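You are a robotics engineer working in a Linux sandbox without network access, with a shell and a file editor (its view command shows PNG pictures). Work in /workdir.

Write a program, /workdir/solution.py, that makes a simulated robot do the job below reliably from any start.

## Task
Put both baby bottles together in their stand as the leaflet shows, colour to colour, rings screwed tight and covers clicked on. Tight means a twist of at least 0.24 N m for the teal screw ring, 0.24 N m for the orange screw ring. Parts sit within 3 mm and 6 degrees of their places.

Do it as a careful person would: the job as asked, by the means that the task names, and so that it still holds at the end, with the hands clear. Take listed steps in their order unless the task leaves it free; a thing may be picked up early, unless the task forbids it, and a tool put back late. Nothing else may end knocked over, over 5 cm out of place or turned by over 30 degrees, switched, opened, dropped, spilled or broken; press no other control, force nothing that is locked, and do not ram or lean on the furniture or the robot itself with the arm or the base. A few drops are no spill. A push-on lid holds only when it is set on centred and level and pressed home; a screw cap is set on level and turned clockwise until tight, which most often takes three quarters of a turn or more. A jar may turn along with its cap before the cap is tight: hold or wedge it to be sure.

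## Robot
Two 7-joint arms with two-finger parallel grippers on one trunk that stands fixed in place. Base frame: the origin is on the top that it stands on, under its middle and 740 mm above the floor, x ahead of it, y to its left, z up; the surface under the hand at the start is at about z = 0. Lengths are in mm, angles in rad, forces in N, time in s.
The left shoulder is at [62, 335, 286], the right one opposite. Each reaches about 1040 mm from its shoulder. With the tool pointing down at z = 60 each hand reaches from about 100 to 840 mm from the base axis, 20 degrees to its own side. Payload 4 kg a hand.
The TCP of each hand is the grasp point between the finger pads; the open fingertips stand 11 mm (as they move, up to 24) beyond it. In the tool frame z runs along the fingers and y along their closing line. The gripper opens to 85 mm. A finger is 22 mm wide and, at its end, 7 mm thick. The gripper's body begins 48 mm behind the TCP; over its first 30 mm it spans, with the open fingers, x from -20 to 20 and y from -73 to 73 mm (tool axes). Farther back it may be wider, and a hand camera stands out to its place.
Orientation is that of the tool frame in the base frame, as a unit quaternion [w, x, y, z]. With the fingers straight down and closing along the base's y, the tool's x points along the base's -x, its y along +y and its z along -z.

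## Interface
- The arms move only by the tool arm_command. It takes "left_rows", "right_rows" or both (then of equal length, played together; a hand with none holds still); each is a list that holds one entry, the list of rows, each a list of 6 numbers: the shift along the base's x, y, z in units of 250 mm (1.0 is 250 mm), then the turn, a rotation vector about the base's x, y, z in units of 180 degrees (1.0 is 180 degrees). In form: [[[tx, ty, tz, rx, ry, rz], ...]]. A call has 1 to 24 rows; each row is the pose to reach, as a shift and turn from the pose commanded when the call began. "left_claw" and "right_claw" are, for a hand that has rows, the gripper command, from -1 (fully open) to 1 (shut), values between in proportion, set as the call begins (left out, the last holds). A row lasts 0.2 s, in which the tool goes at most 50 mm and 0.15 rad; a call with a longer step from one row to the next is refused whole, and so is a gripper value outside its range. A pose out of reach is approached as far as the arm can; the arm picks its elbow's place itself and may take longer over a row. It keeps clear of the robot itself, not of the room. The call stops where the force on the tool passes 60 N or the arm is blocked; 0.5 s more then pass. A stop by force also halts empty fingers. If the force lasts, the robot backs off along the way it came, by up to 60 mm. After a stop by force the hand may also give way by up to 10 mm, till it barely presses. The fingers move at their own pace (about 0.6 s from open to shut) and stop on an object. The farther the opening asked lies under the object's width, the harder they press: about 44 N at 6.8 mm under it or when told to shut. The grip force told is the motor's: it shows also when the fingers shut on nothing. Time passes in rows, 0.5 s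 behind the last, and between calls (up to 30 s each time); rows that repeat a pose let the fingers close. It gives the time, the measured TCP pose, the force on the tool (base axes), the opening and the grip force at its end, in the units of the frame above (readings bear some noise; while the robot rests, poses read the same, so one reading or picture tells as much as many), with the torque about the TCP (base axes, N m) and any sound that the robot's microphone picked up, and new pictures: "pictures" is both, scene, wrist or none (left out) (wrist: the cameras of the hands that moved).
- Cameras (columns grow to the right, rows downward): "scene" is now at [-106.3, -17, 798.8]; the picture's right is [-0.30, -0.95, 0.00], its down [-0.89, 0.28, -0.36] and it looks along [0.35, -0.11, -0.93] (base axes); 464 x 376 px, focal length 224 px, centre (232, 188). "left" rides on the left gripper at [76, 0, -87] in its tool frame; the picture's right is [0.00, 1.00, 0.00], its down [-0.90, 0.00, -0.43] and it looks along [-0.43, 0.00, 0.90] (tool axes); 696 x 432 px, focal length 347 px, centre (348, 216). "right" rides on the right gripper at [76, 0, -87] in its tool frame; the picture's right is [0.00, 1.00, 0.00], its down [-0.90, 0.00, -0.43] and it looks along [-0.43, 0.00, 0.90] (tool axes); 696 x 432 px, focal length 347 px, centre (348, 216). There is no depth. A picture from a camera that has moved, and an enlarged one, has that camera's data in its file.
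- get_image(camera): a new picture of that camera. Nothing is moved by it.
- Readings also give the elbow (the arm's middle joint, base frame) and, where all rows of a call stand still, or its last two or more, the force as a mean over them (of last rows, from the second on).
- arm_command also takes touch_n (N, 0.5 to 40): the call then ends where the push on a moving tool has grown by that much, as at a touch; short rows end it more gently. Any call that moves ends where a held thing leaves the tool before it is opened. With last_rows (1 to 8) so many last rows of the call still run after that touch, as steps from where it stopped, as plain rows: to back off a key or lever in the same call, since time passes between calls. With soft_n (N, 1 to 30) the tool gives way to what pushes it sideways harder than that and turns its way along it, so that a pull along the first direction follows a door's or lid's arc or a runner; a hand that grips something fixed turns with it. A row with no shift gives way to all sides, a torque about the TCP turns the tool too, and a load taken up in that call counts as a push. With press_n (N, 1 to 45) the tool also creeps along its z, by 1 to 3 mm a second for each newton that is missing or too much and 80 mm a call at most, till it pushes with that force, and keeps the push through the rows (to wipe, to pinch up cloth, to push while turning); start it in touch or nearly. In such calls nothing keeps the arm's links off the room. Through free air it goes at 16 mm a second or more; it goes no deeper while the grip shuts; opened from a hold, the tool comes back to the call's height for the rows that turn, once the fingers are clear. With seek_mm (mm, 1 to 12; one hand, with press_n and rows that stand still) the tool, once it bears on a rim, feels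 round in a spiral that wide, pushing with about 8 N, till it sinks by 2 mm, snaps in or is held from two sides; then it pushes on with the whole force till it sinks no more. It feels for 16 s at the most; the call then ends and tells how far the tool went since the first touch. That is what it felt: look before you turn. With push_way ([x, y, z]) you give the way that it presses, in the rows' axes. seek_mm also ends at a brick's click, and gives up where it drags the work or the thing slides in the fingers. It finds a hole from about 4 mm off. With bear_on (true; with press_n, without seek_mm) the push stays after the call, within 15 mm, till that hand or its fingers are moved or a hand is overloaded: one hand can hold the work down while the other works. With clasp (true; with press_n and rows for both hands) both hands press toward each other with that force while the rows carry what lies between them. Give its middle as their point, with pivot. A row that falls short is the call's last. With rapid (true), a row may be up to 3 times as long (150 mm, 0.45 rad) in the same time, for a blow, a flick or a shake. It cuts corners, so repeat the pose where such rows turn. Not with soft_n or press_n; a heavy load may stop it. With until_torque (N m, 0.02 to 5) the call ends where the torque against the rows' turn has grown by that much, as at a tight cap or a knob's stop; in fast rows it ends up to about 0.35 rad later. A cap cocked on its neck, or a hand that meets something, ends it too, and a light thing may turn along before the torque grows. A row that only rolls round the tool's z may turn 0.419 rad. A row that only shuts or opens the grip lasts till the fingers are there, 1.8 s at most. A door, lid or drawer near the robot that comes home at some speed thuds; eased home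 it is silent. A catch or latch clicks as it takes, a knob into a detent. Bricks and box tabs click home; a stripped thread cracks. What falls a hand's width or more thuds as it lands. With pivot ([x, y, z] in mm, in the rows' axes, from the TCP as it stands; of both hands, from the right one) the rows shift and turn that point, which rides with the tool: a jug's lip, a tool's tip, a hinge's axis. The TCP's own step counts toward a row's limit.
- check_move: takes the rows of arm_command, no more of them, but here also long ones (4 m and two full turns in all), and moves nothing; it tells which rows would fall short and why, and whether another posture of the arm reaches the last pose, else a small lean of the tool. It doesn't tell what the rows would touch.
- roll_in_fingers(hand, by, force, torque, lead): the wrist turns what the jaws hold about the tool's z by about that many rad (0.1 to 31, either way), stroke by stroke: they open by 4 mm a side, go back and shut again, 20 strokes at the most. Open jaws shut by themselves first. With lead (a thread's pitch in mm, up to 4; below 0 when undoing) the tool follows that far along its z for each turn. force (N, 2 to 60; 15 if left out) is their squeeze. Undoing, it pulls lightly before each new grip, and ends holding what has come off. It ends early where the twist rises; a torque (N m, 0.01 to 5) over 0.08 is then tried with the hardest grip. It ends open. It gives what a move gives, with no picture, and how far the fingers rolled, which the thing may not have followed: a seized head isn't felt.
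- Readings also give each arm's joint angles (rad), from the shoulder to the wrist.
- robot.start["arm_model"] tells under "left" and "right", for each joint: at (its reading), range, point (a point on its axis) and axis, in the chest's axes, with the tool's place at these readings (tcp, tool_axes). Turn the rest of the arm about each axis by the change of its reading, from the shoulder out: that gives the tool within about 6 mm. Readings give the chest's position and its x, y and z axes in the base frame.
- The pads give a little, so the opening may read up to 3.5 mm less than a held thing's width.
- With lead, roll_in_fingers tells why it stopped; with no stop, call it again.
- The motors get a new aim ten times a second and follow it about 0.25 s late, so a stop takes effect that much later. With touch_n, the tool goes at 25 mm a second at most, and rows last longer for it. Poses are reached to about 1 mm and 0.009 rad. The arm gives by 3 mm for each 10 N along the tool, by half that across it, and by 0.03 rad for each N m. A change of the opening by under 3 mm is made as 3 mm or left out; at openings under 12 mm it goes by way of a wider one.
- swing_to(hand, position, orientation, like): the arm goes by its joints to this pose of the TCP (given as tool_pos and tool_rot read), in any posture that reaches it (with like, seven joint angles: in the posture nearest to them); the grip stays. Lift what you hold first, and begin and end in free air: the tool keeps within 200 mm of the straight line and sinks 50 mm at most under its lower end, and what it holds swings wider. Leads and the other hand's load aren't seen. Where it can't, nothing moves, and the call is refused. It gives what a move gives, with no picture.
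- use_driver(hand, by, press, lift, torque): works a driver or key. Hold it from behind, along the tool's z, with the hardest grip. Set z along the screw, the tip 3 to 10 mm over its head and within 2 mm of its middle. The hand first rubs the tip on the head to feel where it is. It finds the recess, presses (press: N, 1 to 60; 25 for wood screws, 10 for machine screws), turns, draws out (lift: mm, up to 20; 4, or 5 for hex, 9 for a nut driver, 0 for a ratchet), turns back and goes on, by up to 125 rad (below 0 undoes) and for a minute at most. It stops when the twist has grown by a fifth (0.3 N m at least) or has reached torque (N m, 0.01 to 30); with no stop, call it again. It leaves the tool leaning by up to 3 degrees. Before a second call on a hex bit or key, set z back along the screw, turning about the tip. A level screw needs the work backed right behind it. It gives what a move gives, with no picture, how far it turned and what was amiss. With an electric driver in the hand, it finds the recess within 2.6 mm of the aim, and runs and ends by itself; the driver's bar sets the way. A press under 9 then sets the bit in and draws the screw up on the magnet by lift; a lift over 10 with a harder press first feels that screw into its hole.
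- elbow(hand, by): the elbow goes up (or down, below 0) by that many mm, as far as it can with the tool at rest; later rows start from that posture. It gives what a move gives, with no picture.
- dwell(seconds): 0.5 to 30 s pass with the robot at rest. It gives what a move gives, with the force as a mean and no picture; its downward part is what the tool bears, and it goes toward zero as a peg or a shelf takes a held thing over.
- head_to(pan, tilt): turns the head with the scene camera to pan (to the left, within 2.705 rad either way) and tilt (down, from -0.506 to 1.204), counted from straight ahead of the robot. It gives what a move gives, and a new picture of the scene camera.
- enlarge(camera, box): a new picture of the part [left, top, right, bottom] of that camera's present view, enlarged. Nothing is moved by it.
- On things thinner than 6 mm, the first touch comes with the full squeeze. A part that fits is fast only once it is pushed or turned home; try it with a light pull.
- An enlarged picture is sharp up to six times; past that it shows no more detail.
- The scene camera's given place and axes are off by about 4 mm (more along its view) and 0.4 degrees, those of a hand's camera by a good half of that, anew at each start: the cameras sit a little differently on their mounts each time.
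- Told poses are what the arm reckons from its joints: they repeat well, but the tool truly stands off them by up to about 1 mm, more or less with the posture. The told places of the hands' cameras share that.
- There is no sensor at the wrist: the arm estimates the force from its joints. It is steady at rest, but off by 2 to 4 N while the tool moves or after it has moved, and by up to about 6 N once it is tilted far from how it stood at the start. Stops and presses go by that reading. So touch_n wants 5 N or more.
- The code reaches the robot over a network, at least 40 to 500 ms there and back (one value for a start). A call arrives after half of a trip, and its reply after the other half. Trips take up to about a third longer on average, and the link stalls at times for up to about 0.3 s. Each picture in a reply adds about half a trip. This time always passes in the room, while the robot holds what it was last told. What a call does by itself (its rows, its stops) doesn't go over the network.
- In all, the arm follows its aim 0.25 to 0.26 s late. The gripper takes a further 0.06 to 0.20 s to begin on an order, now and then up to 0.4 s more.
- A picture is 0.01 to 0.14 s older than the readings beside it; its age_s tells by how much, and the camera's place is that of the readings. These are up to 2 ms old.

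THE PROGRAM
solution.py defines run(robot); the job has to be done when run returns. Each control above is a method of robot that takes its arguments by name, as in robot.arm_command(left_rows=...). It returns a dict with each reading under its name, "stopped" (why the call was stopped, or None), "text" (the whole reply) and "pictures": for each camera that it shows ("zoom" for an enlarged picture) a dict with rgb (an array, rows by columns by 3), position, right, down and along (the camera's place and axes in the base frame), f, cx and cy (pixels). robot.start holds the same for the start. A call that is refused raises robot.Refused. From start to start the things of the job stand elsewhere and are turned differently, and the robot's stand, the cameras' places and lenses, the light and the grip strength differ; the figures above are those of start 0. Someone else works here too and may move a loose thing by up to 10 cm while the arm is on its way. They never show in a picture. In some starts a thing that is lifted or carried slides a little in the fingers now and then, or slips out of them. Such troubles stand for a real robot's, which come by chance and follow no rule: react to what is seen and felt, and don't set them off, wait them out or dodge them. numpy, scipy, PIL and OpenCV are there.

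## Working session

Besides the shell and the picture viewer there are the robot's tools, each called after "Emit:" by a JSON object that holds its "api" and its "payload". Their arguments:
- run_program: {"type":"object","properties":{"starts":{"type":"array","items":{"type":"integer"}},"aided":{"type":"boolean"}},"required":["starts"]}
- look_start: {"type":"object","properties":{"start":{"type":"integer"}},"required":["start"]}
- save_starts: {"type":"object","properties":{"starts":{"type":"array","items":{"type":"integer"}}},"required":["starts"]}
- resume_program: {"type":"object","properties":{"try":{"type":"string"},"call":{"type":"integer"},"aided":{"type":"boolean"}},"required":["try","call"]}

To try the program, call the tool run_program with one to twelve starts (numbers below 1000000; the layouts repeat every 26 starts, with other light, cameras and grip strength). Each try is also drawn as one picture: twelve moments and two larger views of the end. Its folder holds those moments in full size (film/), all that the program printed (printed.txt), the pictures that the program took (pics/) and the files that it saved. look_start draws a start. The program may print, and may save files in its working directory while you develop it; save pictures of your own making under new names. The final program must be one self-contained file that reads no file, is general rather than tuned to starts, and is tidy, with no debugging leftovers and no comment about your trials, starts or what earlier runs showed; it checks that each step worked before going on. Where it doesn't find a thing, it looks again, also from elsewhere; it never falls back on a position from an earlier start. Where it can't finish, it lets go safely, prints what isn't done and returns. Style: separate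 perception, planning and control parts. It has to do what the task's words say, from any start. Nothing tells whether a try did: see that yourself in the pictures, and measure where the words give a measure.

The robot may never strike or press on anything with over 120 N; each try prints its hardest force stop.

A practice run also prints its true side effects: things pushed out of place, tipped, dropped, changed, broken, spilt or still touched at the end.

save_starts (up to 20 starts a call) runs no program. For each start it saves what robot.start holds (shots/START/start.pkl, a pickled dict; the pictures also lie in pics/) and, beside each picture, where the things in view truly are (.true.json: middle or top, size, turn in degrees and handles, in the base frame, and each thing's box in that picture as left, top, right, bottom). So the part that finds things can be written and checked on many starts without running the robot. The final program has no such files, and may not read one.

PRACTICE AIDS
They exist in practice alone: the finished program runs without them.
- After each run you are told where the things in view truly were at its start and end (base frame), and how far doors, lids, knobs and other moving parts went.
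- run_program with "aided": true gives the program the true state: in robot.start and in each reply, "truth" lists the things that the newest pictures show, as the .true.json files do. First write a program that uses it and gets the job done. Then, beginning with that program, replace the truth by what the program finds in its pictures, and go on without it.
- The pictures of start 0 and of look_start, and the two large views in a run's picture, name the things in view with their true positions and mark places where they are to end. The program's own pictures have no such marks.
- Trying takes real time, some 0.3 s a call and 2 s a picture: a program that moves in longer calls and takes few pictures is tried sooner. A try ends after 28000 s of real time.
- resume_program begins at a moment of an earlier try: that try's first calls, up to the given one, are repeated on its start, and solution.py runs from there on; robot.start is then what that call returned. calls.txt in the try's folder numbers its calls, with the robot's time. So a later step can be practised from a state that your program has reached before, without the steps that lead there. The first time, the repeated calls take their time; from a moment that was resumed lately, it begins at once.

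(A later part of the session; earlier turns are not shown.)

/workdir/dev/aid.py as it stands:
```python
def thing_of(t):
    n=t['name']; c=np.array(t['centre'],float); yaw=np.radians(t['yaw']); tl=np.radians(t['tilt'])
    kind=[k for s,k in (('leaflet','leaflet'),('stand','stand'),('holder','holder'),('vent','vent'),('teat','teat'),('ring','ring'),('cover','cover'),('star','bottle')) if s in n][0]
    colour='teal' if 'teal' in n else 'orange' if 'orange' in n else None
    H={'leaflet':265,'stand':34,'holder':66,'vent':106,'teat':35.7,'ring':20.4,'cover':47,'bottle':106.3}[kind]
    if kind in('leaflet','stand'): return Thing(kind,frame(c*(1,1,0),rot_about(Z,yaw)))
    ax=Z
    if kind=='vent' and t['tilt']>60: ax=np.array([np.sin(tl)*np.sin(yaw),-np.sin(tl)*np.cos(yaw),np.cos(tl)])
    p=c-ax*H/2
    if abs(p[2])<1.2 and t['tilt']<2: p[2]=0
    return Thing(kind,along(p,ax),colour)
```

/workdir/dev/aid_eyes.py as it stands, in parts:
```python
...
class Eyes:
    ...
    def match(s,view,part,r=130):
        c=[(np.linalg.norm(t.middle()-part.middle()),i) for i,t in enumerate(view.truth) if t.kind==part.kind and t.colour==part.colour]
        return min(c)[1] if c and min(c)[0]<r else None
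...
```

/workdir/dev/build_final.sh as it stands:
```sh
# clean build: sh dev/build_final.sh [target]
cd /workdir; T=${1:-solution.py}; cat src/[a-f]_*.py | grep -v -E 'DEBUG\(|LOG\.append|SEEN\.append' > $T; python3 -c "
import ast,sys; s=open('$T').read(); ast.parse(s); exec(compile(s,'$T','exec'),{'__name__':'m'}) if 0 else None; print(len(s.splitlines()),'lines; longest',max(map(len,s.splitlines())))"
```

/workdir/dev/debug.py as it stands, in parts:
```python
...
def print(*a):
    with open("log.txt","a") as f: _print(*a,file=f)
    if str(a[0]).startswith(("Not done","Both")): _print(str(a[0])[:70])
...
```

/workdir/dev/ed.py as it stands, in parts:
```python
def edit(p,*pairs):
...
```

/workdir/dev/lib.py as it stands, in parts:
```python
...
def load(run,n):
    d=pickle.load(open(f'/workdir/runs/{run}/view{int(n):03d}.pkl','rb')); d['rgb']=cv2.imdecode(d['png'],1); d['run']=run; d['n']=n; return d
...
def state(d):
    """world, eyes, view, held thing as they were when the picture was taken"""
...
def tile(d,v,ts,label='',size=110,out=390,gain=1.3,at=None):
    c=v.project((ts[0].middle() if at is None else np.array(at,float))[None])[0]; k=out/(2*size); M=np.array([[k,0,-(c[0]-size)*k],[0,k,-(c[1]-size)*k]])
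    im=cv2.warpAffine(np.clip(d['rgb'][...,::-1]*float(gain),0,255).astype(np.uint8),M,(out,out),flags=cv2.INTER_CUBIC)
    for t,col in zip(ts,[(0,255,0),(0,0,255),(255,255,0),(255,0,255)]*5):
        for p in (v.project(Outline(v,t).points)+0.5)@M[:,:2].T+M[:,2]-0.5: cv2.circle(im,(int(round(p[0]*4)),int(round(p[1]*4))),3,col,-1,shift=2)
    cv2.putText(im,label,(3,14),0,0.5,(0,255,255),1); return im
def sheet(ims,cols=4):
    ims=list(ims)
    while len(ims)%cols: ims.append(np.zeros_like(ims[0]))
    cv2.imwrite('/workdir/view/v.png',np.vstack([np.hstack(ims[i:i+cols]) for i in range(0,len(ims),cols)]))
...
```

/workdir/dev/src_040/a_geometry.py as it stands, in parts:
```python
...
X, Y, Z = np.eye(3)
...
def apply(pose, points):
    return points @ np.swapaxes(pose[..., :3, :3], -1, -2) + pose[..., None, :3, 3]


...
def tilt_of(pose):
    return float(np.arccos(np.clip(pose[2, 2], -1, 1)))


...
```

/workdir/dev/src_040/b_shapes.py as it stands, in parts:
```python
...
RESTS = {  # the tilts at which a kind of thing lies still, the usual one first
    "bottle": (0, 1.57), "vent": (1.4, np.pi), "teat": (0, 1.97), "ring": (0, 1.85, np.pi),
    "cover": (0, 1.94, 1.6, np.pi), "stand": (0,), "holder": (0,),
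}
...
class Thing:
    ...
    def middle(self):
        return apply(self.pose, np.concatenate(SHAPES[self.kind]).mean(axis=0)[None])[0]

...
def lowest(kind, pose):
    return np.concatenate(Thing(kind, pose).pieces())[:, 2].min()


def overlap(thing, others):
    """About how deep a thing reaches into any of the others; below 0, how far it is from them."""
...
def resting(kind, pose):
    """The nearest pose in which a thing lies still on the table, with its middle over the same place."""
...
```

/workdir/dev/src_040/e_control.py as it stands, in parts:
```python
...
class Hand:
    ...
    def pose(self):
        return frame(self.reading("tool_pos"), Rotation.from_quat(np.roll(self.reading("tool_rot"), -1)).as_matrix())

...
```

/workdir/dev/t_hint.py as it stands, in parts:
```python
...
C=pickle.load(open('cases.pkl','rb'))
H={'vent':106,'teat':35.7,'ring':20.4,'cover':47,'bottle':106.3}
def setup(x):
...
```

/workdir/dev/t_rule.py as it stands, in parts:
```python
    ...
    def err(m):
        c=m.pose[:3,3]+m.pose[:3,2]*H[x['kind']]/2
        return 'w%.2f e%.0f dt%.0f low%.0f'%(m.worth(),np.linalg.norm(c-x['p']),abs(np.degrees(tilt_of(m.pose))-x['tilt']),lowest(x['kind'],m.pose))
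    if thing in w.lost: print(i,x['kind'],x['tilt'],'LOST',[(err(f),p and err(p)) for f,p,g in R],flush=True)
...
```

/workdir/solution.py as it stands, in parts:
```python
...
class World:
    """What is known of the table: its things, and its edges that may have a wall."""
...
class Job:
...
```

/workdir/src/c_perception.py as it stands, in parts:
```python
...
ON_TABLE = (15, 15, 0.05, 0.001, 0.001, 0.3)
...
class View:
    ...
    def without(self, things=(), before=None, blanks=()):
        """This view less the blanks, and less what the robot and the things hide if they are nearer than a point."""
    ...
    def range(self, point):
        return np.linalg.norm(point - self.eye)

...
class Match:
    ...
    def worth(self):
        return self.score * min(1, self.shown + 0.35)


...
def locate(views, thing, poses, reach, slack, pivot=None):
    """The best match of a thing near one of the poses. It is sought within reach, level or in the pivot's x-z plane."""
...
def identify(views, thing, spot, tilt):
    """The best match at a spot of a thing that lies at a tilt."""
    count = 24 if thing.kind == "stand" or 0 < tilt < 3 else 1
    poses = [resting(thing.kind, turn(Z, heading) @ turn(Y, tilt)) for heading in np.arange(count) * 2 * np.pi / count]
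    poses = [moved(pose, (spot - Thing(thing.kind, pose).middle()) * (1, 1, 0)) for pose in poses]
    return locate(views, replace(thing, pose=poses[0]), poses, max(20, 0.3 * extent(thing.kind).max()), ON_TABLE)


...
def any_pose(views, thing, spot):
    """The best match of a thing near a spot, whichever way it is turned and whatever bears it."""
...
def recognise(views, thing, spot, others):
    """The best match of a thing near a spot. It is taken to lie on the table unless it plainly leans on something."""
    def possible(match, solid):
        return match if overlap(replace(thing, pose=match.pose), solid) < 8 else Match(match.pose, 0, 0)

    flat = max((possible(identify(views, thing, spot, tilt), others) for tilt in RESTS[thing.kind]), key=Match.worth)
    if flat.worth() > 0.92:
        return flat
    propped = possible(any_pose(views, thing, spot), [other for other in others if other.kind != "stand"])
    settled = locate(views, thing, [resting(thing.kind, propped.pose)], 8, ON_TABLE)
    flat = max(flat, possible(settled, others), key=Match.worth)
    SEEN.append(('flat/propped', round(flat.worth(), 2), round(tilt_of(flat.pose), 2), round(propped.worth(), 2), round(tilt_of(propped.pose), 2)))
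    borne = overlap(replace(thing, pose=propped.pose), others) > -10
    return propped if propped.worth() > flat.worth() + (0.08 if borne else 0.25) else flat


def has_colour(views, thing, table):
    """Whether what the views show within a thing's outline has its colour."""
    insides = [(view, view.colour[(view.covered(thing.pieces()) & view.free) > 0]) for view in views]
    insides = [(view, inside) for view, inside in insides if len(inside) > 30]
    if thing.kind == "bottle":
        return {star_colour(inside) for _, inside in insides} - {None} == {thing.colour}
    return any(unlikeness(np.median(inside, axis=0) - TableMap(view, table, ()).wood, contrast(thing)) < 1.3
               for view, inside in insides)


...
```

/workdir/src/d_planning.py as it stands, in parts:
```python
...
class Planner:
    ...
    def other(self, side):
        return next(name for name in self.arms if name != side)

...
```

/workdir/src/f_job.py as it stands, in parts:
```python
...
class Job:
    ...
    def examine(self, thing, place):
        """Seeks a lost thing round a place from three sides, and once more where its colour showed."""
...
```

```bash
cd /workdir/dev; export OMP_NUM_THREADS=1; cat t_hint.py | head -30; cat cases.py | head -40
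```

```text
from cases import *
C=pickle.load(open('cases.pkl','rb'))
H={'vent':106,'teat':35.7,'ring':20.4,'cover':47,'bottle':106.3}
def setup(x):
    ds=[load(x['run'],n) for n in x['views']]; st=[state(d) for d in ds]; w,e=st[0][:2]
    T=[t for d in ds for t in d['truth'] if np.linalg.norm(np.array(t['centre'])-x['p'])>4]
    def real(t):
        if t.kind in('leaflet','stand') or t.well: return not(t.kind==x['kind'] and np.linalg.norm(t.middle()-x['p'])<35)
        return t.kind!=x['kind'] or (t.colour!=x['colour'] if x['colour'] else np.linalg.norm(t.middle()-x['p'])>70)
    w.things=[t for t in w.things if real(t)]
    for s,d in zip(st,ds):
        if s[3]: s[2].held+=s[3].pieces()
    return ds,w,e,[s[2] for s in st],Thing(x['kind'],frame(x['p']),x['colour'])
if __name__=='__main__':
  for i,x in enumerate(C):
    ds,w,e,views,thing=setup(x)
    alike=[p for t in w.things if t.kind=='leaflet' or t.kind=='bottle' or likeness(contrast(t),thing)>0.3 for p in t.pieces()]
    SEEN.clear(); t0=time.time()
    h=hints([v.without(blanks=alike) for v in views],thing,x['p']*(1,1,0))
    print(i,x['kind'],x['tilt'],np.linalg.norm(h[:4]-x['p'],axis=1).round(),SEEN[0],'%.1f'%(time.time()-t0))
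# cases.py BATCH.. : finds dropped parts and the wrist views that show them at rest -> cases.pkl
from lib import *
def kind_of(t): 
    n=t['name']; return [k for s,k in (('leaflet','leaflet'),('stand','stand'),('holder','holder'),('vent','vent'),('teat','teat'),('ring','ring'),('cover','cover'),('star','bottle')) if s in n][0], ('teal' if 'teal' in n else 'orange' if 'orange' in n else None)
if __name__=='__main__':
  out=[]
  for run in [r for b in sys.argv[1:] for r in runs(b+'_*')]:
    first={}; groups={}
    for i in range(count(run)):
        d=pickle.load(open(f'/workdir/runs/{run}/view{i:03d}.pkl','rb'))
        for t in d['truth'] or []:
            k,c=kind_of(t); p=np.array(t['centre'])
            if k in('leaflet','stand','holder'): continue
            if i<3: first.setdefault(k,[]).append(p); continue
            if 'side' not in d or not d['upset'] or any(np.linalg.norm(p-q)<6 for q in first.get(k,[])): continue
            if d['load'] and np.linalg.norm(p-d['tool'][:3,3])<90: continue
            if p[2]>55 and t['tilt']<8: continue
            eye=np.array(d['position']); r=np.linalg.norm(p-eye); loc=np.array([d['right'],d['down'],d['along']])@(p-eye); px=d['f']*loc[:2]/loc[2]+(d['cx'],d['cy'])
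            if not(r<480 and 50<px[0]<646 and 40<px[1]<330): continue
            g=groups.setdefault(k,[]); m=[x for x in g if np.linalg.norm(x['p']-p)<1.5 and abs(x['tilt']-t['tilt'])<2]
            if not m: g.append(dict(run=run,kind=k,colour=c,p=p,tilt=t['tilt'],views=[])); m=g[-1:]
            m[0]['views'].append((i,unit(eye-p),r))
    for g in groups.values():
        for x in g:
            V=x['views']
            if len(V)<2: continue
            import itertools
            best=max(itertools.combinations(V[:14],min(3,len(V))),key=lambda c:sum(np.arccos(np.clip(a[1]@b[1],-1,1))**0.5 for a,b in itertools.combinations(c,2)))
            x['spread']=max(np.degrees(np.arccos(np.clip(a[1]@b[1],-1,1))) for a,b in itertools.combinations(best,2)); x['views']=[v[0] for v in best]
            if x['spread']>20: out.append(x)
  pickle.dump(out,open('cases.pkl','wb'))
  for i,x in enumerate(out): print(i,x['run'][-3:],x['kind'],x['p'],x['tilt'],x['views'],'%.0f'%x['spread'])
```

```bash
cd /workdir/dev; export OMP_NUM_THREADS=1; cat > t_rec.py <<'E'
from lib import *
run='039_start247'; ds=[load(run,n) for n in (86,87,88)]; st=[state(d) for d in ds]; w,e=st[-1][:2]
part=[t for t in w.lost if t.kind=='cover'][0]; SEEN.clear()
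print([(t['centre'],t['tilt']) for t in ds[-1]['truth'] if t['name']=='orange bottle cover'])
e.examine([s[2] for s in st],part,part.middle()); print(SEEN, apply(part.pose,23.5*Z[None]),tilt_of(part.pose))
E
python t_rec.py
cat > t_rule2.py <<'E'
from t_hint import *
import lib
R=[]
def recognise(views, thing, spot, others):
    def possible(match, solid):
        return match if overlap(replace(thing, pose=match.pose), solid) < 8 else Match(match.pose, 0, 0)
    flat = max((possible(identify(views, thing, spot, tilt), others) for tilt in RESTS[thing.kind]), key=Match.worth)
    if flat.worth() > 0.92: return flat
    propped = possible(any_pose(views, thing, spot), [other for other in others if other.kind != "stand"])
    settled = possible(locate(views, thing, [resting(thing.kind, propped.pose)], 8, ON_TABLE),others)
    R.append((flat,settled,propped))
    flat=max(flat,settled,key=Match.worth)
    borne = overlap(replace(thing, pose=propped.pose), others) > -10
    return propped if propped.worth() > flat.worth() + (0.08 if borne else 0.25) else flat
lib.recognise=recognise
for i in list(range(len(C)))[int(sys.argv[1])::2]:
    x=C[i]; ds,w,e,views,thing=setup(x); w.lost=[thing]; SEEN.clear(); R.clear(); e.examine(views,thing,x['p'])
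    def err(m):
        c=m.pose[:3,3]+m.pose[:3,2]*H[x['kind']]/2
        return 'w%.2f e%.0f dt%.0f'%(m.worth(),np.linalg.norm(c-x['p']),abs(np.degrees(tilt_of(m.pose))-x['tilt']))
    if R and R[-1][1].worth()>R[-1][0].worth()+0.01: f,s,p=R[-1]; print(i,x['kind'],x['tilt'],'| flat',err(f),'| settled',err(s),'| prop',err(p),flush=True)
E
timeout 500 python t_rule2.py 0 > o1.txt & timeout 500 python t_rule2.py 1; wait; cat o1.txt
```

```text
[([184.0, -23.0, 24.0], 180)]
[array([0.88, 0.31, 0.31, 0.3 ], dtype=float32), ('flat/propped', np.float64(0.81), 1.6, np.float64(0.94), 3.06), ('examine orange cover', array([187., -12.,  42.]), np.float64(0.81), np.float64(0.77), 1.6)] [[187.66 -22.41  25.74]] 1.6000072075849476
38 cover 90 | flat w0.00 e45 dt90 | settled w0.22 e42 dt2 | prop w0.88 e2 dt3
58 bottle 90 | flat w0.61 e1 dt0 | settled w0.64 e1 dt0 | prop w0.65 e2 dt1
74 vent 80 | flat w0.31 e35 dt0 | settled w0.84 e2 dt0 | prop w0.85 e2 dt1
84 bottle 90 | flat w0.71 e1 dt0 | settled w0.76 e1 dt0 | prop w0.81 e3 dt1
88 teat 113 | flat w0.85 e1 dt0 | settled w0.86 e1 dt0 | prop w0.88 e2 dt4
```

```bash
cd /workdir/dev; export OMP_NUM_THREADS=1; cat > t_rec.py <<'E'
from lib import *
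run='039_start247'; ds=[load(run,n) for n in (86,87,88)]; st=[state(d) for d in ds]; w,e=st[-1][:2]
part=[t for t in w.lost if t.kind=='cover'][0]; spot=np.array([187.,-12,42])
views=[s[2].without(w.things,spot) for s in st]
p=any_pose(views,part,spot); f=identify(views,part,spot,np.pi); s=locate(views,part,[resting('cover',p.pose)],8,ON_TABLE); g=identify(views,part,spot,1.6)
for n,m in (('prop',p),('flat pi',f),('settled',s),('1.6',g)): print(n,round(m.worth(),2),apply(m.pose,23.5*Z[None]),round(tilt_of(m.pose),2),round(lowest('cover',m.pose),1),overlap(replace(part,pose=m.pose),w.things))
print([(str(t),t.pose[:3,3].round()) for t in w.things+w.lost if t.kind=='holder'])
sheet([tile(d,v,[replace(part,pose=p.pose),replace(part,pose=g.pose)],size=60) for d,v in zip(ds,views)],3)
E
python t_rec.py
```

```text
prop 0.94 [[183.68 -21.84  22.21]] 3.05 -1.6 -22.956391835875635
flat pi 0.77 [[183.68 -21.92  23.43]] 3.14 -0.1 -23.530343095228545
settled 0.77 [[183.68 -21.88  23.43]] 3.14 -0.1 -23.752658850775447
1.6 0.8 [[187.21 -21.77  25.74]] 1.6 -0.0 -20.46314242728542
[('holder', array([241.,  26.,  -0.])), ('holder', array([960.,  25.,  -0.]))]
```

View /workdir/view/v.png

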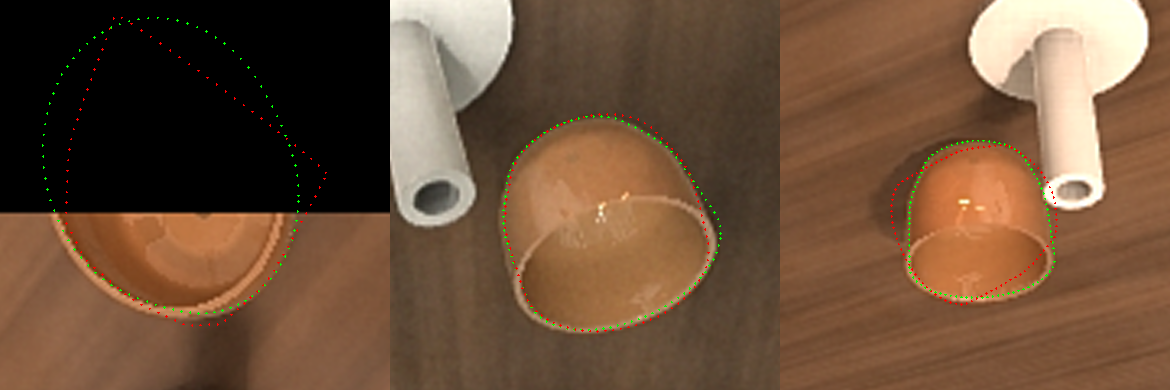

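```bash
cd /workdir/dev; export OMP_NUM_THREADS=1; grep -n "class Match" -A16 ../src/c_perception.py; cat > e1.py <<'E'
from ed import edit
edit('src/c_perception.py',
('''    settled = locate(views, thing, [resting(thing.kind, propped.pose)], 8, ON_TABLE)
    flat = max(flat, possible(settled, others), key=Match.worth)
''',''),
('''    borne = overlap(replace(thing, pose=propped.pose), others) > -10
''','''    settled = resting(thing.kind, propped.pose)
    if abs(tilt_of(settled) - tilt_of(propped.pose)) < 0.15 and abs(lowest(thing.kind, propped.pose)) < 3:
        return possible(replace(propped, pose=settled), others) if propped.worth() > flat.worth() + 0.06 else flat
    borne = overlap(replace(thing, pose=propped.pose), others) > -10
'''))
E
PYTHONPATH=. python e1.py
cat > t_rule2.py <<'E'
from t_hint import *
import lib
R=[]
new=lib.recognise
def recognise(views, thing, spot, others):
    def possible(match, solid):
        return match if overlap(replace(thing, pose=match.pose), solid) < 8 else Match(match.pose, 0, 0)
    flat = max((possible(identify(views, thing, spot, tilt), others) for tilt in RESTS[thing.kind]), key=Match.worth)
    if flat.worth() > 0.92: return flat
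    propped = possible(any_pose(views, thing, spot), [other for other in others if other.kind != "stand"])
    borne = overlap(replace(thing, pose=propped.pose), others) > -10
    old=propped if propped.worth() > flat.worth() + (0.08 if borne else 0.25) else flat
    settled = resting(thing.kind, propped.pose); now=old
    if abs(tilt_of(settled) - tilt_of(propped.pose)) < 0.15 and abs(lowest(thing.kind, propped.pose)) < 3:
        now= possible(replace(propped, pose=settled), others) if propped.worth() > flat.worth() + 0.06 else flat
    R.append((old,now)); return now
lib.recognise=recognise
for i in list(range(len(C)))[int(sys.argv[1])::2]:
    x=C[i]; ds,w,e,views,thing=setup(x); w.lost=[thing]; SEEN.clear(); R.clear(); e.examine(views,thing,x['p'])
    def err(m):
        c=m.pose[:3,3]+m.pose[:3,2]*H[x['kind']]/2
        return 'w%.2f e%.1f dt%.0f'%(m.worth(),np.linalg.norm(c-x['p']),abs(np.degrees(tilt_of(m.pose))-x['tilt']))
    if R and R[-1][1] is not R[-1][0]: print(i,x['kind'],x['tilt'],'| old',err(R[-1][0]),'| new',err(R[-1][1]),flush=True)
E
timeout 500 python t_rule2.py 0 > o1.txt & timeout 500 python t_rule2.py 1; wait; cat o1.txt
```

```text
186:class Match:
187-    pose: np.ndarray
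188-    score: float  # the share of the edges in sight that the picture bears out
189-    shown: float  # the share of the edges that are in sight
190-
191-    def holds(self):
192-        return self.shown > 0.25 and self.score > 0.46 + 0.2 * max(0, 1 - self.shown / 0.6)
193-
194-    def fails(self):
195-        return self.shown > 0.5 and not self.holds()
196-
197-    def worth(self):
198-        return self.score * min(1, self.shown + 0.35)
199-
200-
201-def scan(views, thing, shifts):
202-    """The best matches of a thing on a grid of shifts."""
43 ring 104 | old w0.73 e1.0 dt2 | new w0.93 e0.9 dt2
83 bottle 90 | old w0.79 e1.7 dt0 | new w0.86 e1.8 dt0
64 ring 104 | old w0.59 e1.6 dt2 | new w0.68 e2.0 dt2
74 vent 80 | old w0.85 e2.4 dt1 | new w0.85 e2.4 dt0
84 bottle 90 | old w0.71 e0.5 dt0 | new w0.81 e0.7 dt0
114 teat 113 | old w0.75 e1.5 dt0 | new w0.89 e1.5 dt0
116 bottle 96 | old w0.76 e1.0 dt1 | new w0.76 e2.3 dt6
```

```bash
cd /workdir/dev; export OMP_NUM_THREADS=1; cat > e1.py <<'E'
from ed import edit
edit('src/c_perception.py',
(("    settled = resting(thing.kind, propped.pose)\n","def has_colour"),'''    borne = overlap(replace(thing, pose=propped.pose), others) > -10
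    if propped.worth() > flat.worth() + (0.08 if borne else 0.25):
        return propped
    settled = possible(replace(propped, pose=resting(thing.kind, propped.pose)), others)
    lies = abs(tilt_of(settled.pose) - tilt_of(propped.pose)) < 0.15 and abs(lowest(thing.kind, propped.pose)) < 3
    return settled if lies and settled.worth() > flat.worth() + 0.06 else flat


'''))
E
PYTHONPATH=. python e1.py; cat > t_rec.py <<'E'
from lib import *
run='039_start247'; ds=[load(run,n) for n in (86,87,88)]; st=[state(d) for d in ds]; w,e=st[-1][:2]
part=[t for t in w.lost if t.kind=='cover'][0]; SEEN.clear()
e.examine([s[2] for s in st],part,part.middle()); print(SEEN, apply(part.pose,23.5*Z[None]),tilt_of(part.pose))
E
python t_rec.py; cat > short.py <<'E'

_open = World.open_steps
World.open_steps = lambda self: [s for s in _open(self) if s[0] in ('bottle', 'vent')]
_assemble = Job.assemble
def _assemble2(self):
    self.world.upset = bool(int(abs(self.link.readings['clock']) * 100) % 2)
    print('UPSET', self.world.upset)
    _assemble(self)
Job.assemble = _assemble2
E
cd /workdir; sh dev/build.sh; cat dev/short.py >> solution.py; python -c "import solution"
```

```text
[array([0.88, 0.31, 0.31, 0.3 ], dtype=float32), ('flat/propped', np.float64(0.81), 1.6, np.float64(0.94), 3.06), ('examine orange cover', array([187., -12.,  42.]), np.float64(0.94), np.float64(0.78), 3.14)] [[183.26 -21.46  23.5 ]] 3.141592653589793
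```

Emit:
{"api": "run_program", "payload": {"starts": [34,60,86,112,164,190], "aided": true}}

```text
start 34: the program ran to its end; ended at 673 s after 272 calls; force stops 0; side effects: none; picture: runs/041_start34/film.png
truly, at the start (base frame, mm): bottle stand middle [537.0, 125.0, 17.0], turned 17.0 degrees; teal star bottle middle [695.0, 10.0, 53.0], turned -133.0 degrees; vent tube middle [982.0, 25.0, 12.0], turned -164.0 degrees; bottle teat middle [820.0, -127.0, 18.0], turned -142.0 degrees; orange star bottle middle [387.0, 175.0, 53.0], turned 114.0 degrees; vent tube middle [251.0, 175.0, 12.0], turned 123.0 degrees; bottle teat middle [378.0, -35.0, 18.0], turned 48.0 degrees; teal screw ring middle [484.0, -65.0, 10.0], turned 5.0 degrees; teal bottle cover middle [692.0, 127.0, 24.0], turned 108.0 degrees; orange screw ring middle [273.0, -38.0, 10.0], turned -154.0 degrees; orange bottle cover middle [288.0, 49.0, 24.0], turned -64.0 degrees; bottle leaflet middle [492.0, -283.0, 133.0], turned -171.0 degrees; tube holder middle [140.0, 25.0, 33.0], turned 90.0 degrees
truly, at the end (base frame, mm): bottle stand middle [537.0, 125.0, 17.0], turned 17.0 degrees; teal star bottle middle [492.0, 110.0, 61.0], turned -93.0 degrees; vent tube middle [583.0, 138.0, 75.0], turned -141.0 degrees; bottle teat middle [820.0, -127.0, 18.0], turned -142.0 degrees; orange star bottle middle [583.0, 138.0, 61.0], turned 81.0 degrees; vent tube middle [492.0, 111.0, 75.0], turned 14.0 degrees; bottle teat middle [378.0, -35.0, 18.0], turned 48.0 degrees; teal screw ring middle [484.0, -65.0, 10.0], turned 5.0 degrees; teal bottle cover middle [692.0, 127.0, 24.0], turned 108.0 degrees; orange screw ring middle [273.0, -38.0, 10.0],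 turned -154.0 degrees; orange bottle cover middle [288.0, 49.0, 24.0], turned -64.0 degrees
Both bottles are put together.

start 60: the program ran to its end; ended at 598 s after 281 calls; force stops 0; side effects: none; picture: runs/041_start60/film.png
truly, at the start (base frame, mm): bottle stand middle [537.0, 125.0, 17.0], turned 17.0 degrees; teal star bottle middle [695.0, 9.0, 53.0], turned -133.0 degrees; vent tube middle [982.0, 25.0, 12.0], turned -164.0 degrees; bottle teat middle [820.0, -127.0, 18.0], turned -142.0 degrees; orange star bottle middle [387.0, 175.0, 53.0], turned 114.0 degrees; vent tube middle [251.0, 175.0, 12.0], turned 123.0 degrees; bottle teat middle [378.0, -36.0, 18.0], turned 48.0 degrees; teal screw ring middle [484.0, -65.0, 10.0], turned 5.0 degrees; teal bottle cover middle [692.0, 127.0, 24.0], turned 108.0 degrees; orange screw ring middle [273.0, -38.0, 10.0], turned -154.0 degrees; orange bottle cover middle [288.0, 49.0, 24.0], turned -64.0 degrees; bottle leaflet middle [492.0, -283.0, 133.0], turned -171.0 degrees; tube holder middle [140.0, 25.0, 33.0], turned 90.0 degrees
truly, at the end (base frame, mm): bottle stand middle [537.0, 125.0, 17.0], turned 17.0 degrees; teal star bottle middle [492.0, 109.0, 61.0], turned -171.0 degrees; vent tube middle [581.0, 139.0, 75.0], turned -156.0 degrees; bottle teat middle [820.0, -127.0, 18.0], turned -142.0 degrees; orange star bottle middle [582.0, 139.0, 61.0], turned 156.0 degrees; vent tube middle [492.0, 110.0, 75.0], turned 131.0 degrees; bottle teat middle [378.0, -36.0, 18.0], turned 48.0 degrees; teal screw ring middle [484.0, -65.0, 10.0], turned 5.0 degrees; teal bottle cover middle [692.0, 127.0, 24.0], turned 108.0 degrees; orange screw ring middle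 [273.0, -38.0, 10.0], turned -154.0 degrees; orange bottle cover middle [288.0, 49.0, 24.0], turned -64.0 degrees
Both bottles are put together.

start 86: the program ran to its end; ended at 363 s after 202 calls; force stops 0; side effects: none; picture: runs/041_start86/film.png
truly, at the start (base frame, mm): bottle stand middle [537.0, 125.0, 17.0], turned 17.0 degrees; teal star bottle middle [695.0, 9.0, 53.0], turned -133.0 degrees; vent tube middle [982.0, 25.0, 12.0], turned -164.0 degrees; bottle teat middle [820.0, -127.0, 18.0], turned -142.0 degrees; orange star bottle middle [387.0, 175.0, 53.0], turned 114.0 degrees; vent tube middle [251.0, 175.0, 12.0], turned 123.0 degrees; bottle teat middle [378.0, -36.0, 18.0], turned 48.0 degrees; teal screw ring middle [484.0, -65.0, 10.0], turned 5.0 degrees; teal bottle cover middle [692.0, 127.0, 24.0], turned 108.0 degrees; orange screw ring middle [273.0, -38.0, 10.0], turned -154.0 degrees; orange bottle cover middle [288.0, 49.0, 24.0], turned -64.0 degrees; bottle leaflet middle [492.0, -283.0, 133.0], turned -171.0 degrees; tube holder middle [140.0, 25.0, 33.0], turned 90.0 degrees
truly, at the end (base frame, mm): bottle stand middle [537.0, 125.0, 17.0], turned 17.0 degrees; teal star bottle middle [492.0, 111.0, 61.0], turned -101.0 degrees; vent tube middle [581.0, 139.0, 75.0], turned -162.0 degrees; bottle teat middle [820.0, -127.0, 18.0], turned -142.0 degrees; orange star bottle middle [582.0, 139.0, 61.0], turned 153.0 degrees; vent tube middle [493.0, 111.0, 75.0], turned 12.0 degrees; bottle teat middle [378.0, -36.0, 18.0], turned 48.0 degrees; teal screw ring middle [484.0, -65.0, 10.0], turned 5.0 degrees; teal bottle cover middle [692.0, 127.0, 24.0], turned 108.0 degrees; orange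 screw ring middle [273.0, -38.0, 10.0], turned -154.0 degrees; orange bottle cover middle [288.0, 49.0, 24.0], turned -64.0 degrees
Both bottles are put together.

start 112: the program ran to its end; ended at 341 s after 198 calls; force stops 0; side effects: none; picture: runs/041_start112/film.png
truly, at the start (base frame, mm): bottle stand middle [537.0, 125.0, 17.0], turned 17.0 degrees; teal star bottle middle [695.0, 9.0, 53.0], turned -133.0 degrees; vent tube middle [982.0, 25.0, 12.0], turned -164.0 degrees; bottle teat middle [820.0, -127.0, 18.0], turned -142.0 degrees; orange star bottle middle [387.0, 175.0, 53.0], turned 114.0 degrees; vent tube middle [251.0, 175.0, 12.0], turned 123.0 degrees; bottle teat middle [378.0, -36.0, 18.0], turned 48.0 degrees; teal screw ring middle [484.0, -65.0, 10.0], turned 5.0 degrees; teal bottle cover middle [692.0, 127.0, 24.0], turned 108.0 degrees; orange screw ring middle [273.0, -38.0, 10.0], turned -154.0 degrees; orange bottle cover middle [288.0, 49.0, 24.0], turned -64.0 degrees; bottle leaflet middle [492.0, -283.0, 133.0], turned -171.0 degrees; tube holder middle [140.0, 25.0, 33.0], turned 90.0 degrees
truly, at the end (base frame, mm): bottle stand middle [537.0, 125.0, 17.0], turned 17.0 degrees; teal star bottle middle [492.0, 110.0, 61.0], turned -101.0 degrees; vent tube middle [583.0, 140.0, 75.0], turned -178.0 degrees; orange star bottle middle [583.0, 139.0, 61.0], turned 93.0 degrees; vent tube middle [492.0, 110.0, 75.0], turned 12.0 degrees; bottle teat middle [378.0, -36.0, 18.0], turned 48.0 degrees; teal screw ring middle [484.0, -65.0, 10.0], turned 5.0 degrees; teal bottle cover middle [692.0, 127.0, 24.0], turned 108.0 degrees; orange screw ring middle [273.0, -38.0, 10.0], turned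 -154.0 degrees; orange bottle cover middle [288.0, 49.0, 24.0], turned -64.0 degrees
Both bottles are put together.

start 164: the program ran to its end; ended at 393 s after 188 calls; force stops 0; side effects: none; picture: runs/041_start164/film.png
truly, at the start (base frame, mm): bottle stand middle [537.0, 125.0, 17.0], turned 17.0 degrees; teal star bottle middle [695.0, 9.0, 53.0], turned -133.0 degrees; vent tube middle [982.0, 25.0, 12.0], turned -164.0 degrees; bottle teat middle [820.0, -127.0, 18.0], turned -142.0 degrees; orange star bottle middle [387.0, 175.0, 53.0], turned 114.0 degrees; vent tube middle [251.0, 175.0, 12.0], turned 123.0 degrees; bottle teat middle [378.0, -36.0, 18.0], turned 48.0 degrees; teal screw ring middle [484.0, -65.0, 10.0], turned 5.0 degrees; teal bottle cover middle [692.0, 127.0, 24.0], turned 108.0 degrees; orange screw ring middle [273.0, -38.0, 10.0], turned -154.0 degrees; orange bottle cover middle [288.0, 49.0, 24.0], turned -64.0 degrees; bottle leaflet middle [492.0, -283.0, 133.0], turned -171.0 degrees
truly, at the end (base frame, mm): bottle stand middle [537.0, 125.0, 17.0], turned 17.0 degrees; teal star bottle middle [491.0, 110.0, 61.0], turned -173.0 degrees; vent tube middle [584.0, 137.0, 75.0], turned 158.0 degrees; orange star bottle middle [584.0, 138.0, 61.0], turned 91.0 degrees; vent tube middle [491.0, 110.0, 75.0], turned 11.0 degrees; bottle teat middle [378.0, -36.0, 18.0], turned 48.0 degrees; teal screw ring middle [484.0, -65.0, 10.0], turned 5.0 degrees; teal bottle cover middle [692.0, 127.0, 24.0], turned 108.0 degrees; orange screw ring middle [273.0, -38.0, 10.0], turned -154.0 degrees; orange bottle cover middle [288.0, 49.0, 24.0], turned -64.0 degrees
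Both bottles are put together.

start 190: the program ran to its end; ended at 365 s after 200 calls; force stops 0; side effects: none; picture: runs/041_start190/film.png
truly, at the start (base frame, mm): bottle stand middle [537.0, 125.0, 17.0], turned 17.0 degrees; teal star bottle middle [695.0, 9.0, 53.0], turned -133.0 degrees; vent tube middle [982.0, 25.0, 12.0], turned -164.0 degrees; bottle teat middle [820.0, -127.0, 18.0], turned -142.0 degrees; orange star bottle middle [387.0, 175.0, 53.0], turned 114.0 degrees; vent tube middle [251.0, 175.0, 12.0], turned 123.0 degrees; bottle teat middle [378.0, -36.0, 18.0], turned 48.0 degrees; teal screw ring middle [484.0, -65.0, 10.0], turned 5.0 degrees; teal bottle cover middle [692.0, 127.0, 24.0], turned 108.0 degrees; orange screw ring middle [273.0, -38.0, 10.0], turned -154.0 degrees; orange bottle cover middle [288.0, 49.0, 24.0], turned -64.0 degrees; bottle leaflet middle [492.0, -283.0, 133.0], turned -171.0 degrees
truly, at the end (base frame, mm): bottle stand middle [537.0, 125.0, 17.0], turned 17.0 degrees; teal star bottle middle [492.0, 110.0, 61.0], turned -102.0 degrees; vent tube middle [583.0, 139.0, 75.0], turned -99.0 degrees; bottle teat middle [820.0, -127.0, 18.0], turned -142.0 degrees; orange star bottle middle [583.0, 139.0, 61.0], turned 81.0 degrees; vent tube middle [493.0, 110.0, 75.0], turned 10.0 degrees; bottle teat middle [378.0, -36.0, 18.0], turned 48.0 degrees; teal screw ring middle [484.0, -65.0, 10.0], turned 5.0 degrees; teal bottle cover middle [692.0, 127.0, 24.0], turned 108.0 degrees; orange screw ring middle [273.0, -38.0, 10.0], turned -154.0 degrees; orange bottle cover middle [288.0, 49.0, 24.0], turned -64.0 degrees
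Both bottles are put together.
```

```bash
cd /workdir; sh dev/build_final.sh; for r in runs/041_*; do echo "== $r"; grep -v "cand " $r/log.txt | sed 's/np.float64//g;s/np.int64//g' | grep -E "UPSET|plan (vent|holder)|^[0-9]|take off|CRASH" | grep -v "bottle of" | cut -c1-170; done
```

```text
2336 lines; longest 120
== runs/041_start112
UPSET False
  [134] plan vent [276. 191.  17.] [0.83 0.54 0.17] left (-0.7, (0)) None
176 s: the vent of the teal bottle is in place
  [176] plan vent [971.  50.  17.] [-0.28  0.94  0.17] left (((-32.50000000000003), (-56.2916512459885), (0.0)), ((32.0), (1.0), (0.0))) [-37.5        -64.95190528   0.  
  [208] plan vent [922.   4.  17.] [-0.05  0.98  0.17] right ((0.8, 3.141592653589793), (2)) None
234 s: the vent has slipped in or out of the right hand
  [289] plan vent [324. 209.  17.] [-0.61  0.77  0.17] right (-1.1, (0)) None
332 s: the vent of the orange bottle is in place
== runs/041_start164
UPSET False
  [181] plan vent [275. 189.  17.] [0.82 0.54 0.17] left (-0.7, (0)) None
236 s: the vent of the teal bottle is in place
  [236] plan vent [975.  50.  17.] [-0.27  0.95  0.17] left (((-32.50000000000003), (-56.2916512459885), (0.0)), ((32.0), (1.0), (0.0))) [-37.5        -64.95190528   0.  
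  [271] plan vent [930.   1.  17.] [0.14 0.98 0.17] right ((0.8, 3.141592653589793), (4)) None
  [328] plan vent [328. 179.  17.] [ 0.99 -0.02  0.17] left (-0.7, (0)) None
384 s: the vent of the orange bottle is in place
== runs/041_start190
UPSET True
  [150] plan vent [275. 190.  17.] [0.83 0.53 0.17] left (-0.7, (0)) None
197 s: the vent of the teal bottle is in place
  [197] plan vent [978.  62.  17.] [-0.28  0.94  0.17] left (((-22.50000000000002), (-38.971143170299726), (0.0)), ((32.0), (2.0), (0.0))) [-27.5        -47.63139721   0.
  [248] plan vent [940.  11.  17.] [-0.12  0.98  0.17] right ((0.8, 3.141592653589793), (1)) None
  [311] plan vent [326. 188.  17.] [-0.53  0.83  0.17] right (-1.1, (0)) None
355 s: the vent of the orange bottle is in place
== runs/041_start34
UPSET False
  [179] plan vent [276. 189.  17.] [0.82 0.54 0.17] left (-0.7, (0)) None
234 s: the vent of the teal bottle is in place
  [234] plan vent [974.  62.  17.] [-0.29  0.94  0.17] left (((-22.50000000000002), (-38.971143170299726), (0.0)), ((32.0), (2.0), (0.0))) [-27.5        -47.63139721   0.
  [274] plan holder [862.  24.  19.] [0. 0. 1.] left (0.6, (9)) [-28.28427125 -28.28427125   0.5       ]
  [315] plan vent [941.  12.  17.] [-0.45  0.88  0.17] left (((-22.50000000000002), (-38.971143170299726), (0.0)), ((31.0), (0.0), (0.0))) [-27.5        -47.63139721   0.
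  [350] plan vent [916. -28.  17.] [-0.3   0.94  0.17] right (((45.0), (0.0), (0.0)), ((30.0), (-1.0), (0.0))) [55.  0.  0.]
  [397] plan vent [965. -31.  17.] [-0.16  0.97  0.17] right ((0.8, 3.141592653589793), (0)) None
416 s: the fingers missed the vent
  [424] plan vent [965. -31.  17.] [-0.16  0.97  0.17] left (((-7.814167995011865), (-44.31634888554936), (0.0)), ((32.0), (-2.0), (0.0))) [ -9.55064977 -54.16442642   0.
  [451] take off vent True True
  [479] plan vent [985. -25.  17.] [0.24 0.96 0.17] right ((0.9, 3.141592653589793), (2)) None
  [578] plan vent [332. 177.  17.] [0.99 0.01 0.17] left (-0.7, (0)) None
629 s: the vent of the orange bottle is in place
== runs/041_start60
UPSET False
  [158] plan vent [275. 190.  17.] [0.83 0.54 0.17] left (-0.7, (0)) None
197 s: the vent of the teal bottle is in place
  [197] plan vent [974.  52.  17.] [-0.29  0.94  0.17] left (((-32.50000000000003), (-56.2916512459885), (0.0)), ((32.0), (1.0), (0.0))) [-37.5        -64.95190528   0.  
  [229] plan holder [861.  25.  19.] [0. 0. 1.] left (0.6, (9)) [-28.28427125  28.28427125   0.5       ]
  [265] plan vent [910.   6.  17.] [-0.57  0.81  0.17] right (((34.47199994035401), (28.925442435894265), (0.0)), ((30.0), (0.0), (0.0))) [42.13244437 35.35331853  0.    
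  [305] plan vent [940.  39.  17.] [-0.32  0.93  0.17] right ((0.9, 3.141592653589793), (0)) None
323 s: the fingers missed the vent
  [331] plan vent [940.  38.  17.] [-0.32  0.93  0.17] left (((-22.50000000000002), (-38.971143170299726), (0.0)), ((31.0), (1.0), (0.0))) [-27.5        -47.63139721   0.
  [346] take off vent True True
  [364] plan vent [958.  48.  17.] [0.02 0.99 0.17] right ((1.0, 3.141592653589793), (2)) None
383 s: the fingers missed the vent
  [421] plan vent [988.  42.  17.] [0.51 0.84 0.17] right ((1.0, 3.141592653589793), (7)) None
  [513] plan vent [363. 213.  17.] [0.95 0.27 0.17] left (-0.7, (0)) None
561 s: the vent of the orange bottle is in place
== runs/041_start86
UPSET True
  [131] plan vent [272. 191.  17.] [0.83 0.53 0.17] left (-0.7, (0)) None
177 s: the vent of the teal bottle is in place
  [177] plan vent [967.  49.  17.] [-0.3   0.94  0.17] left (((-32.50000000000003), (-56.2916512459885), (0.0)), ((32.0), (1.0), (0.0))) [-37.5        -64.95190528   0.  
  [237] plan vent [923.   2.  17.] [0.06 0.98 0.17] right ((0.8, 3.141592653589793), (3)) None
  [309] plan vent [324. 213.  17.] [-0.51  0.85  0.17] right (-1.1, (0)) None
353 s: the vent of the orange bottle is in place
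```

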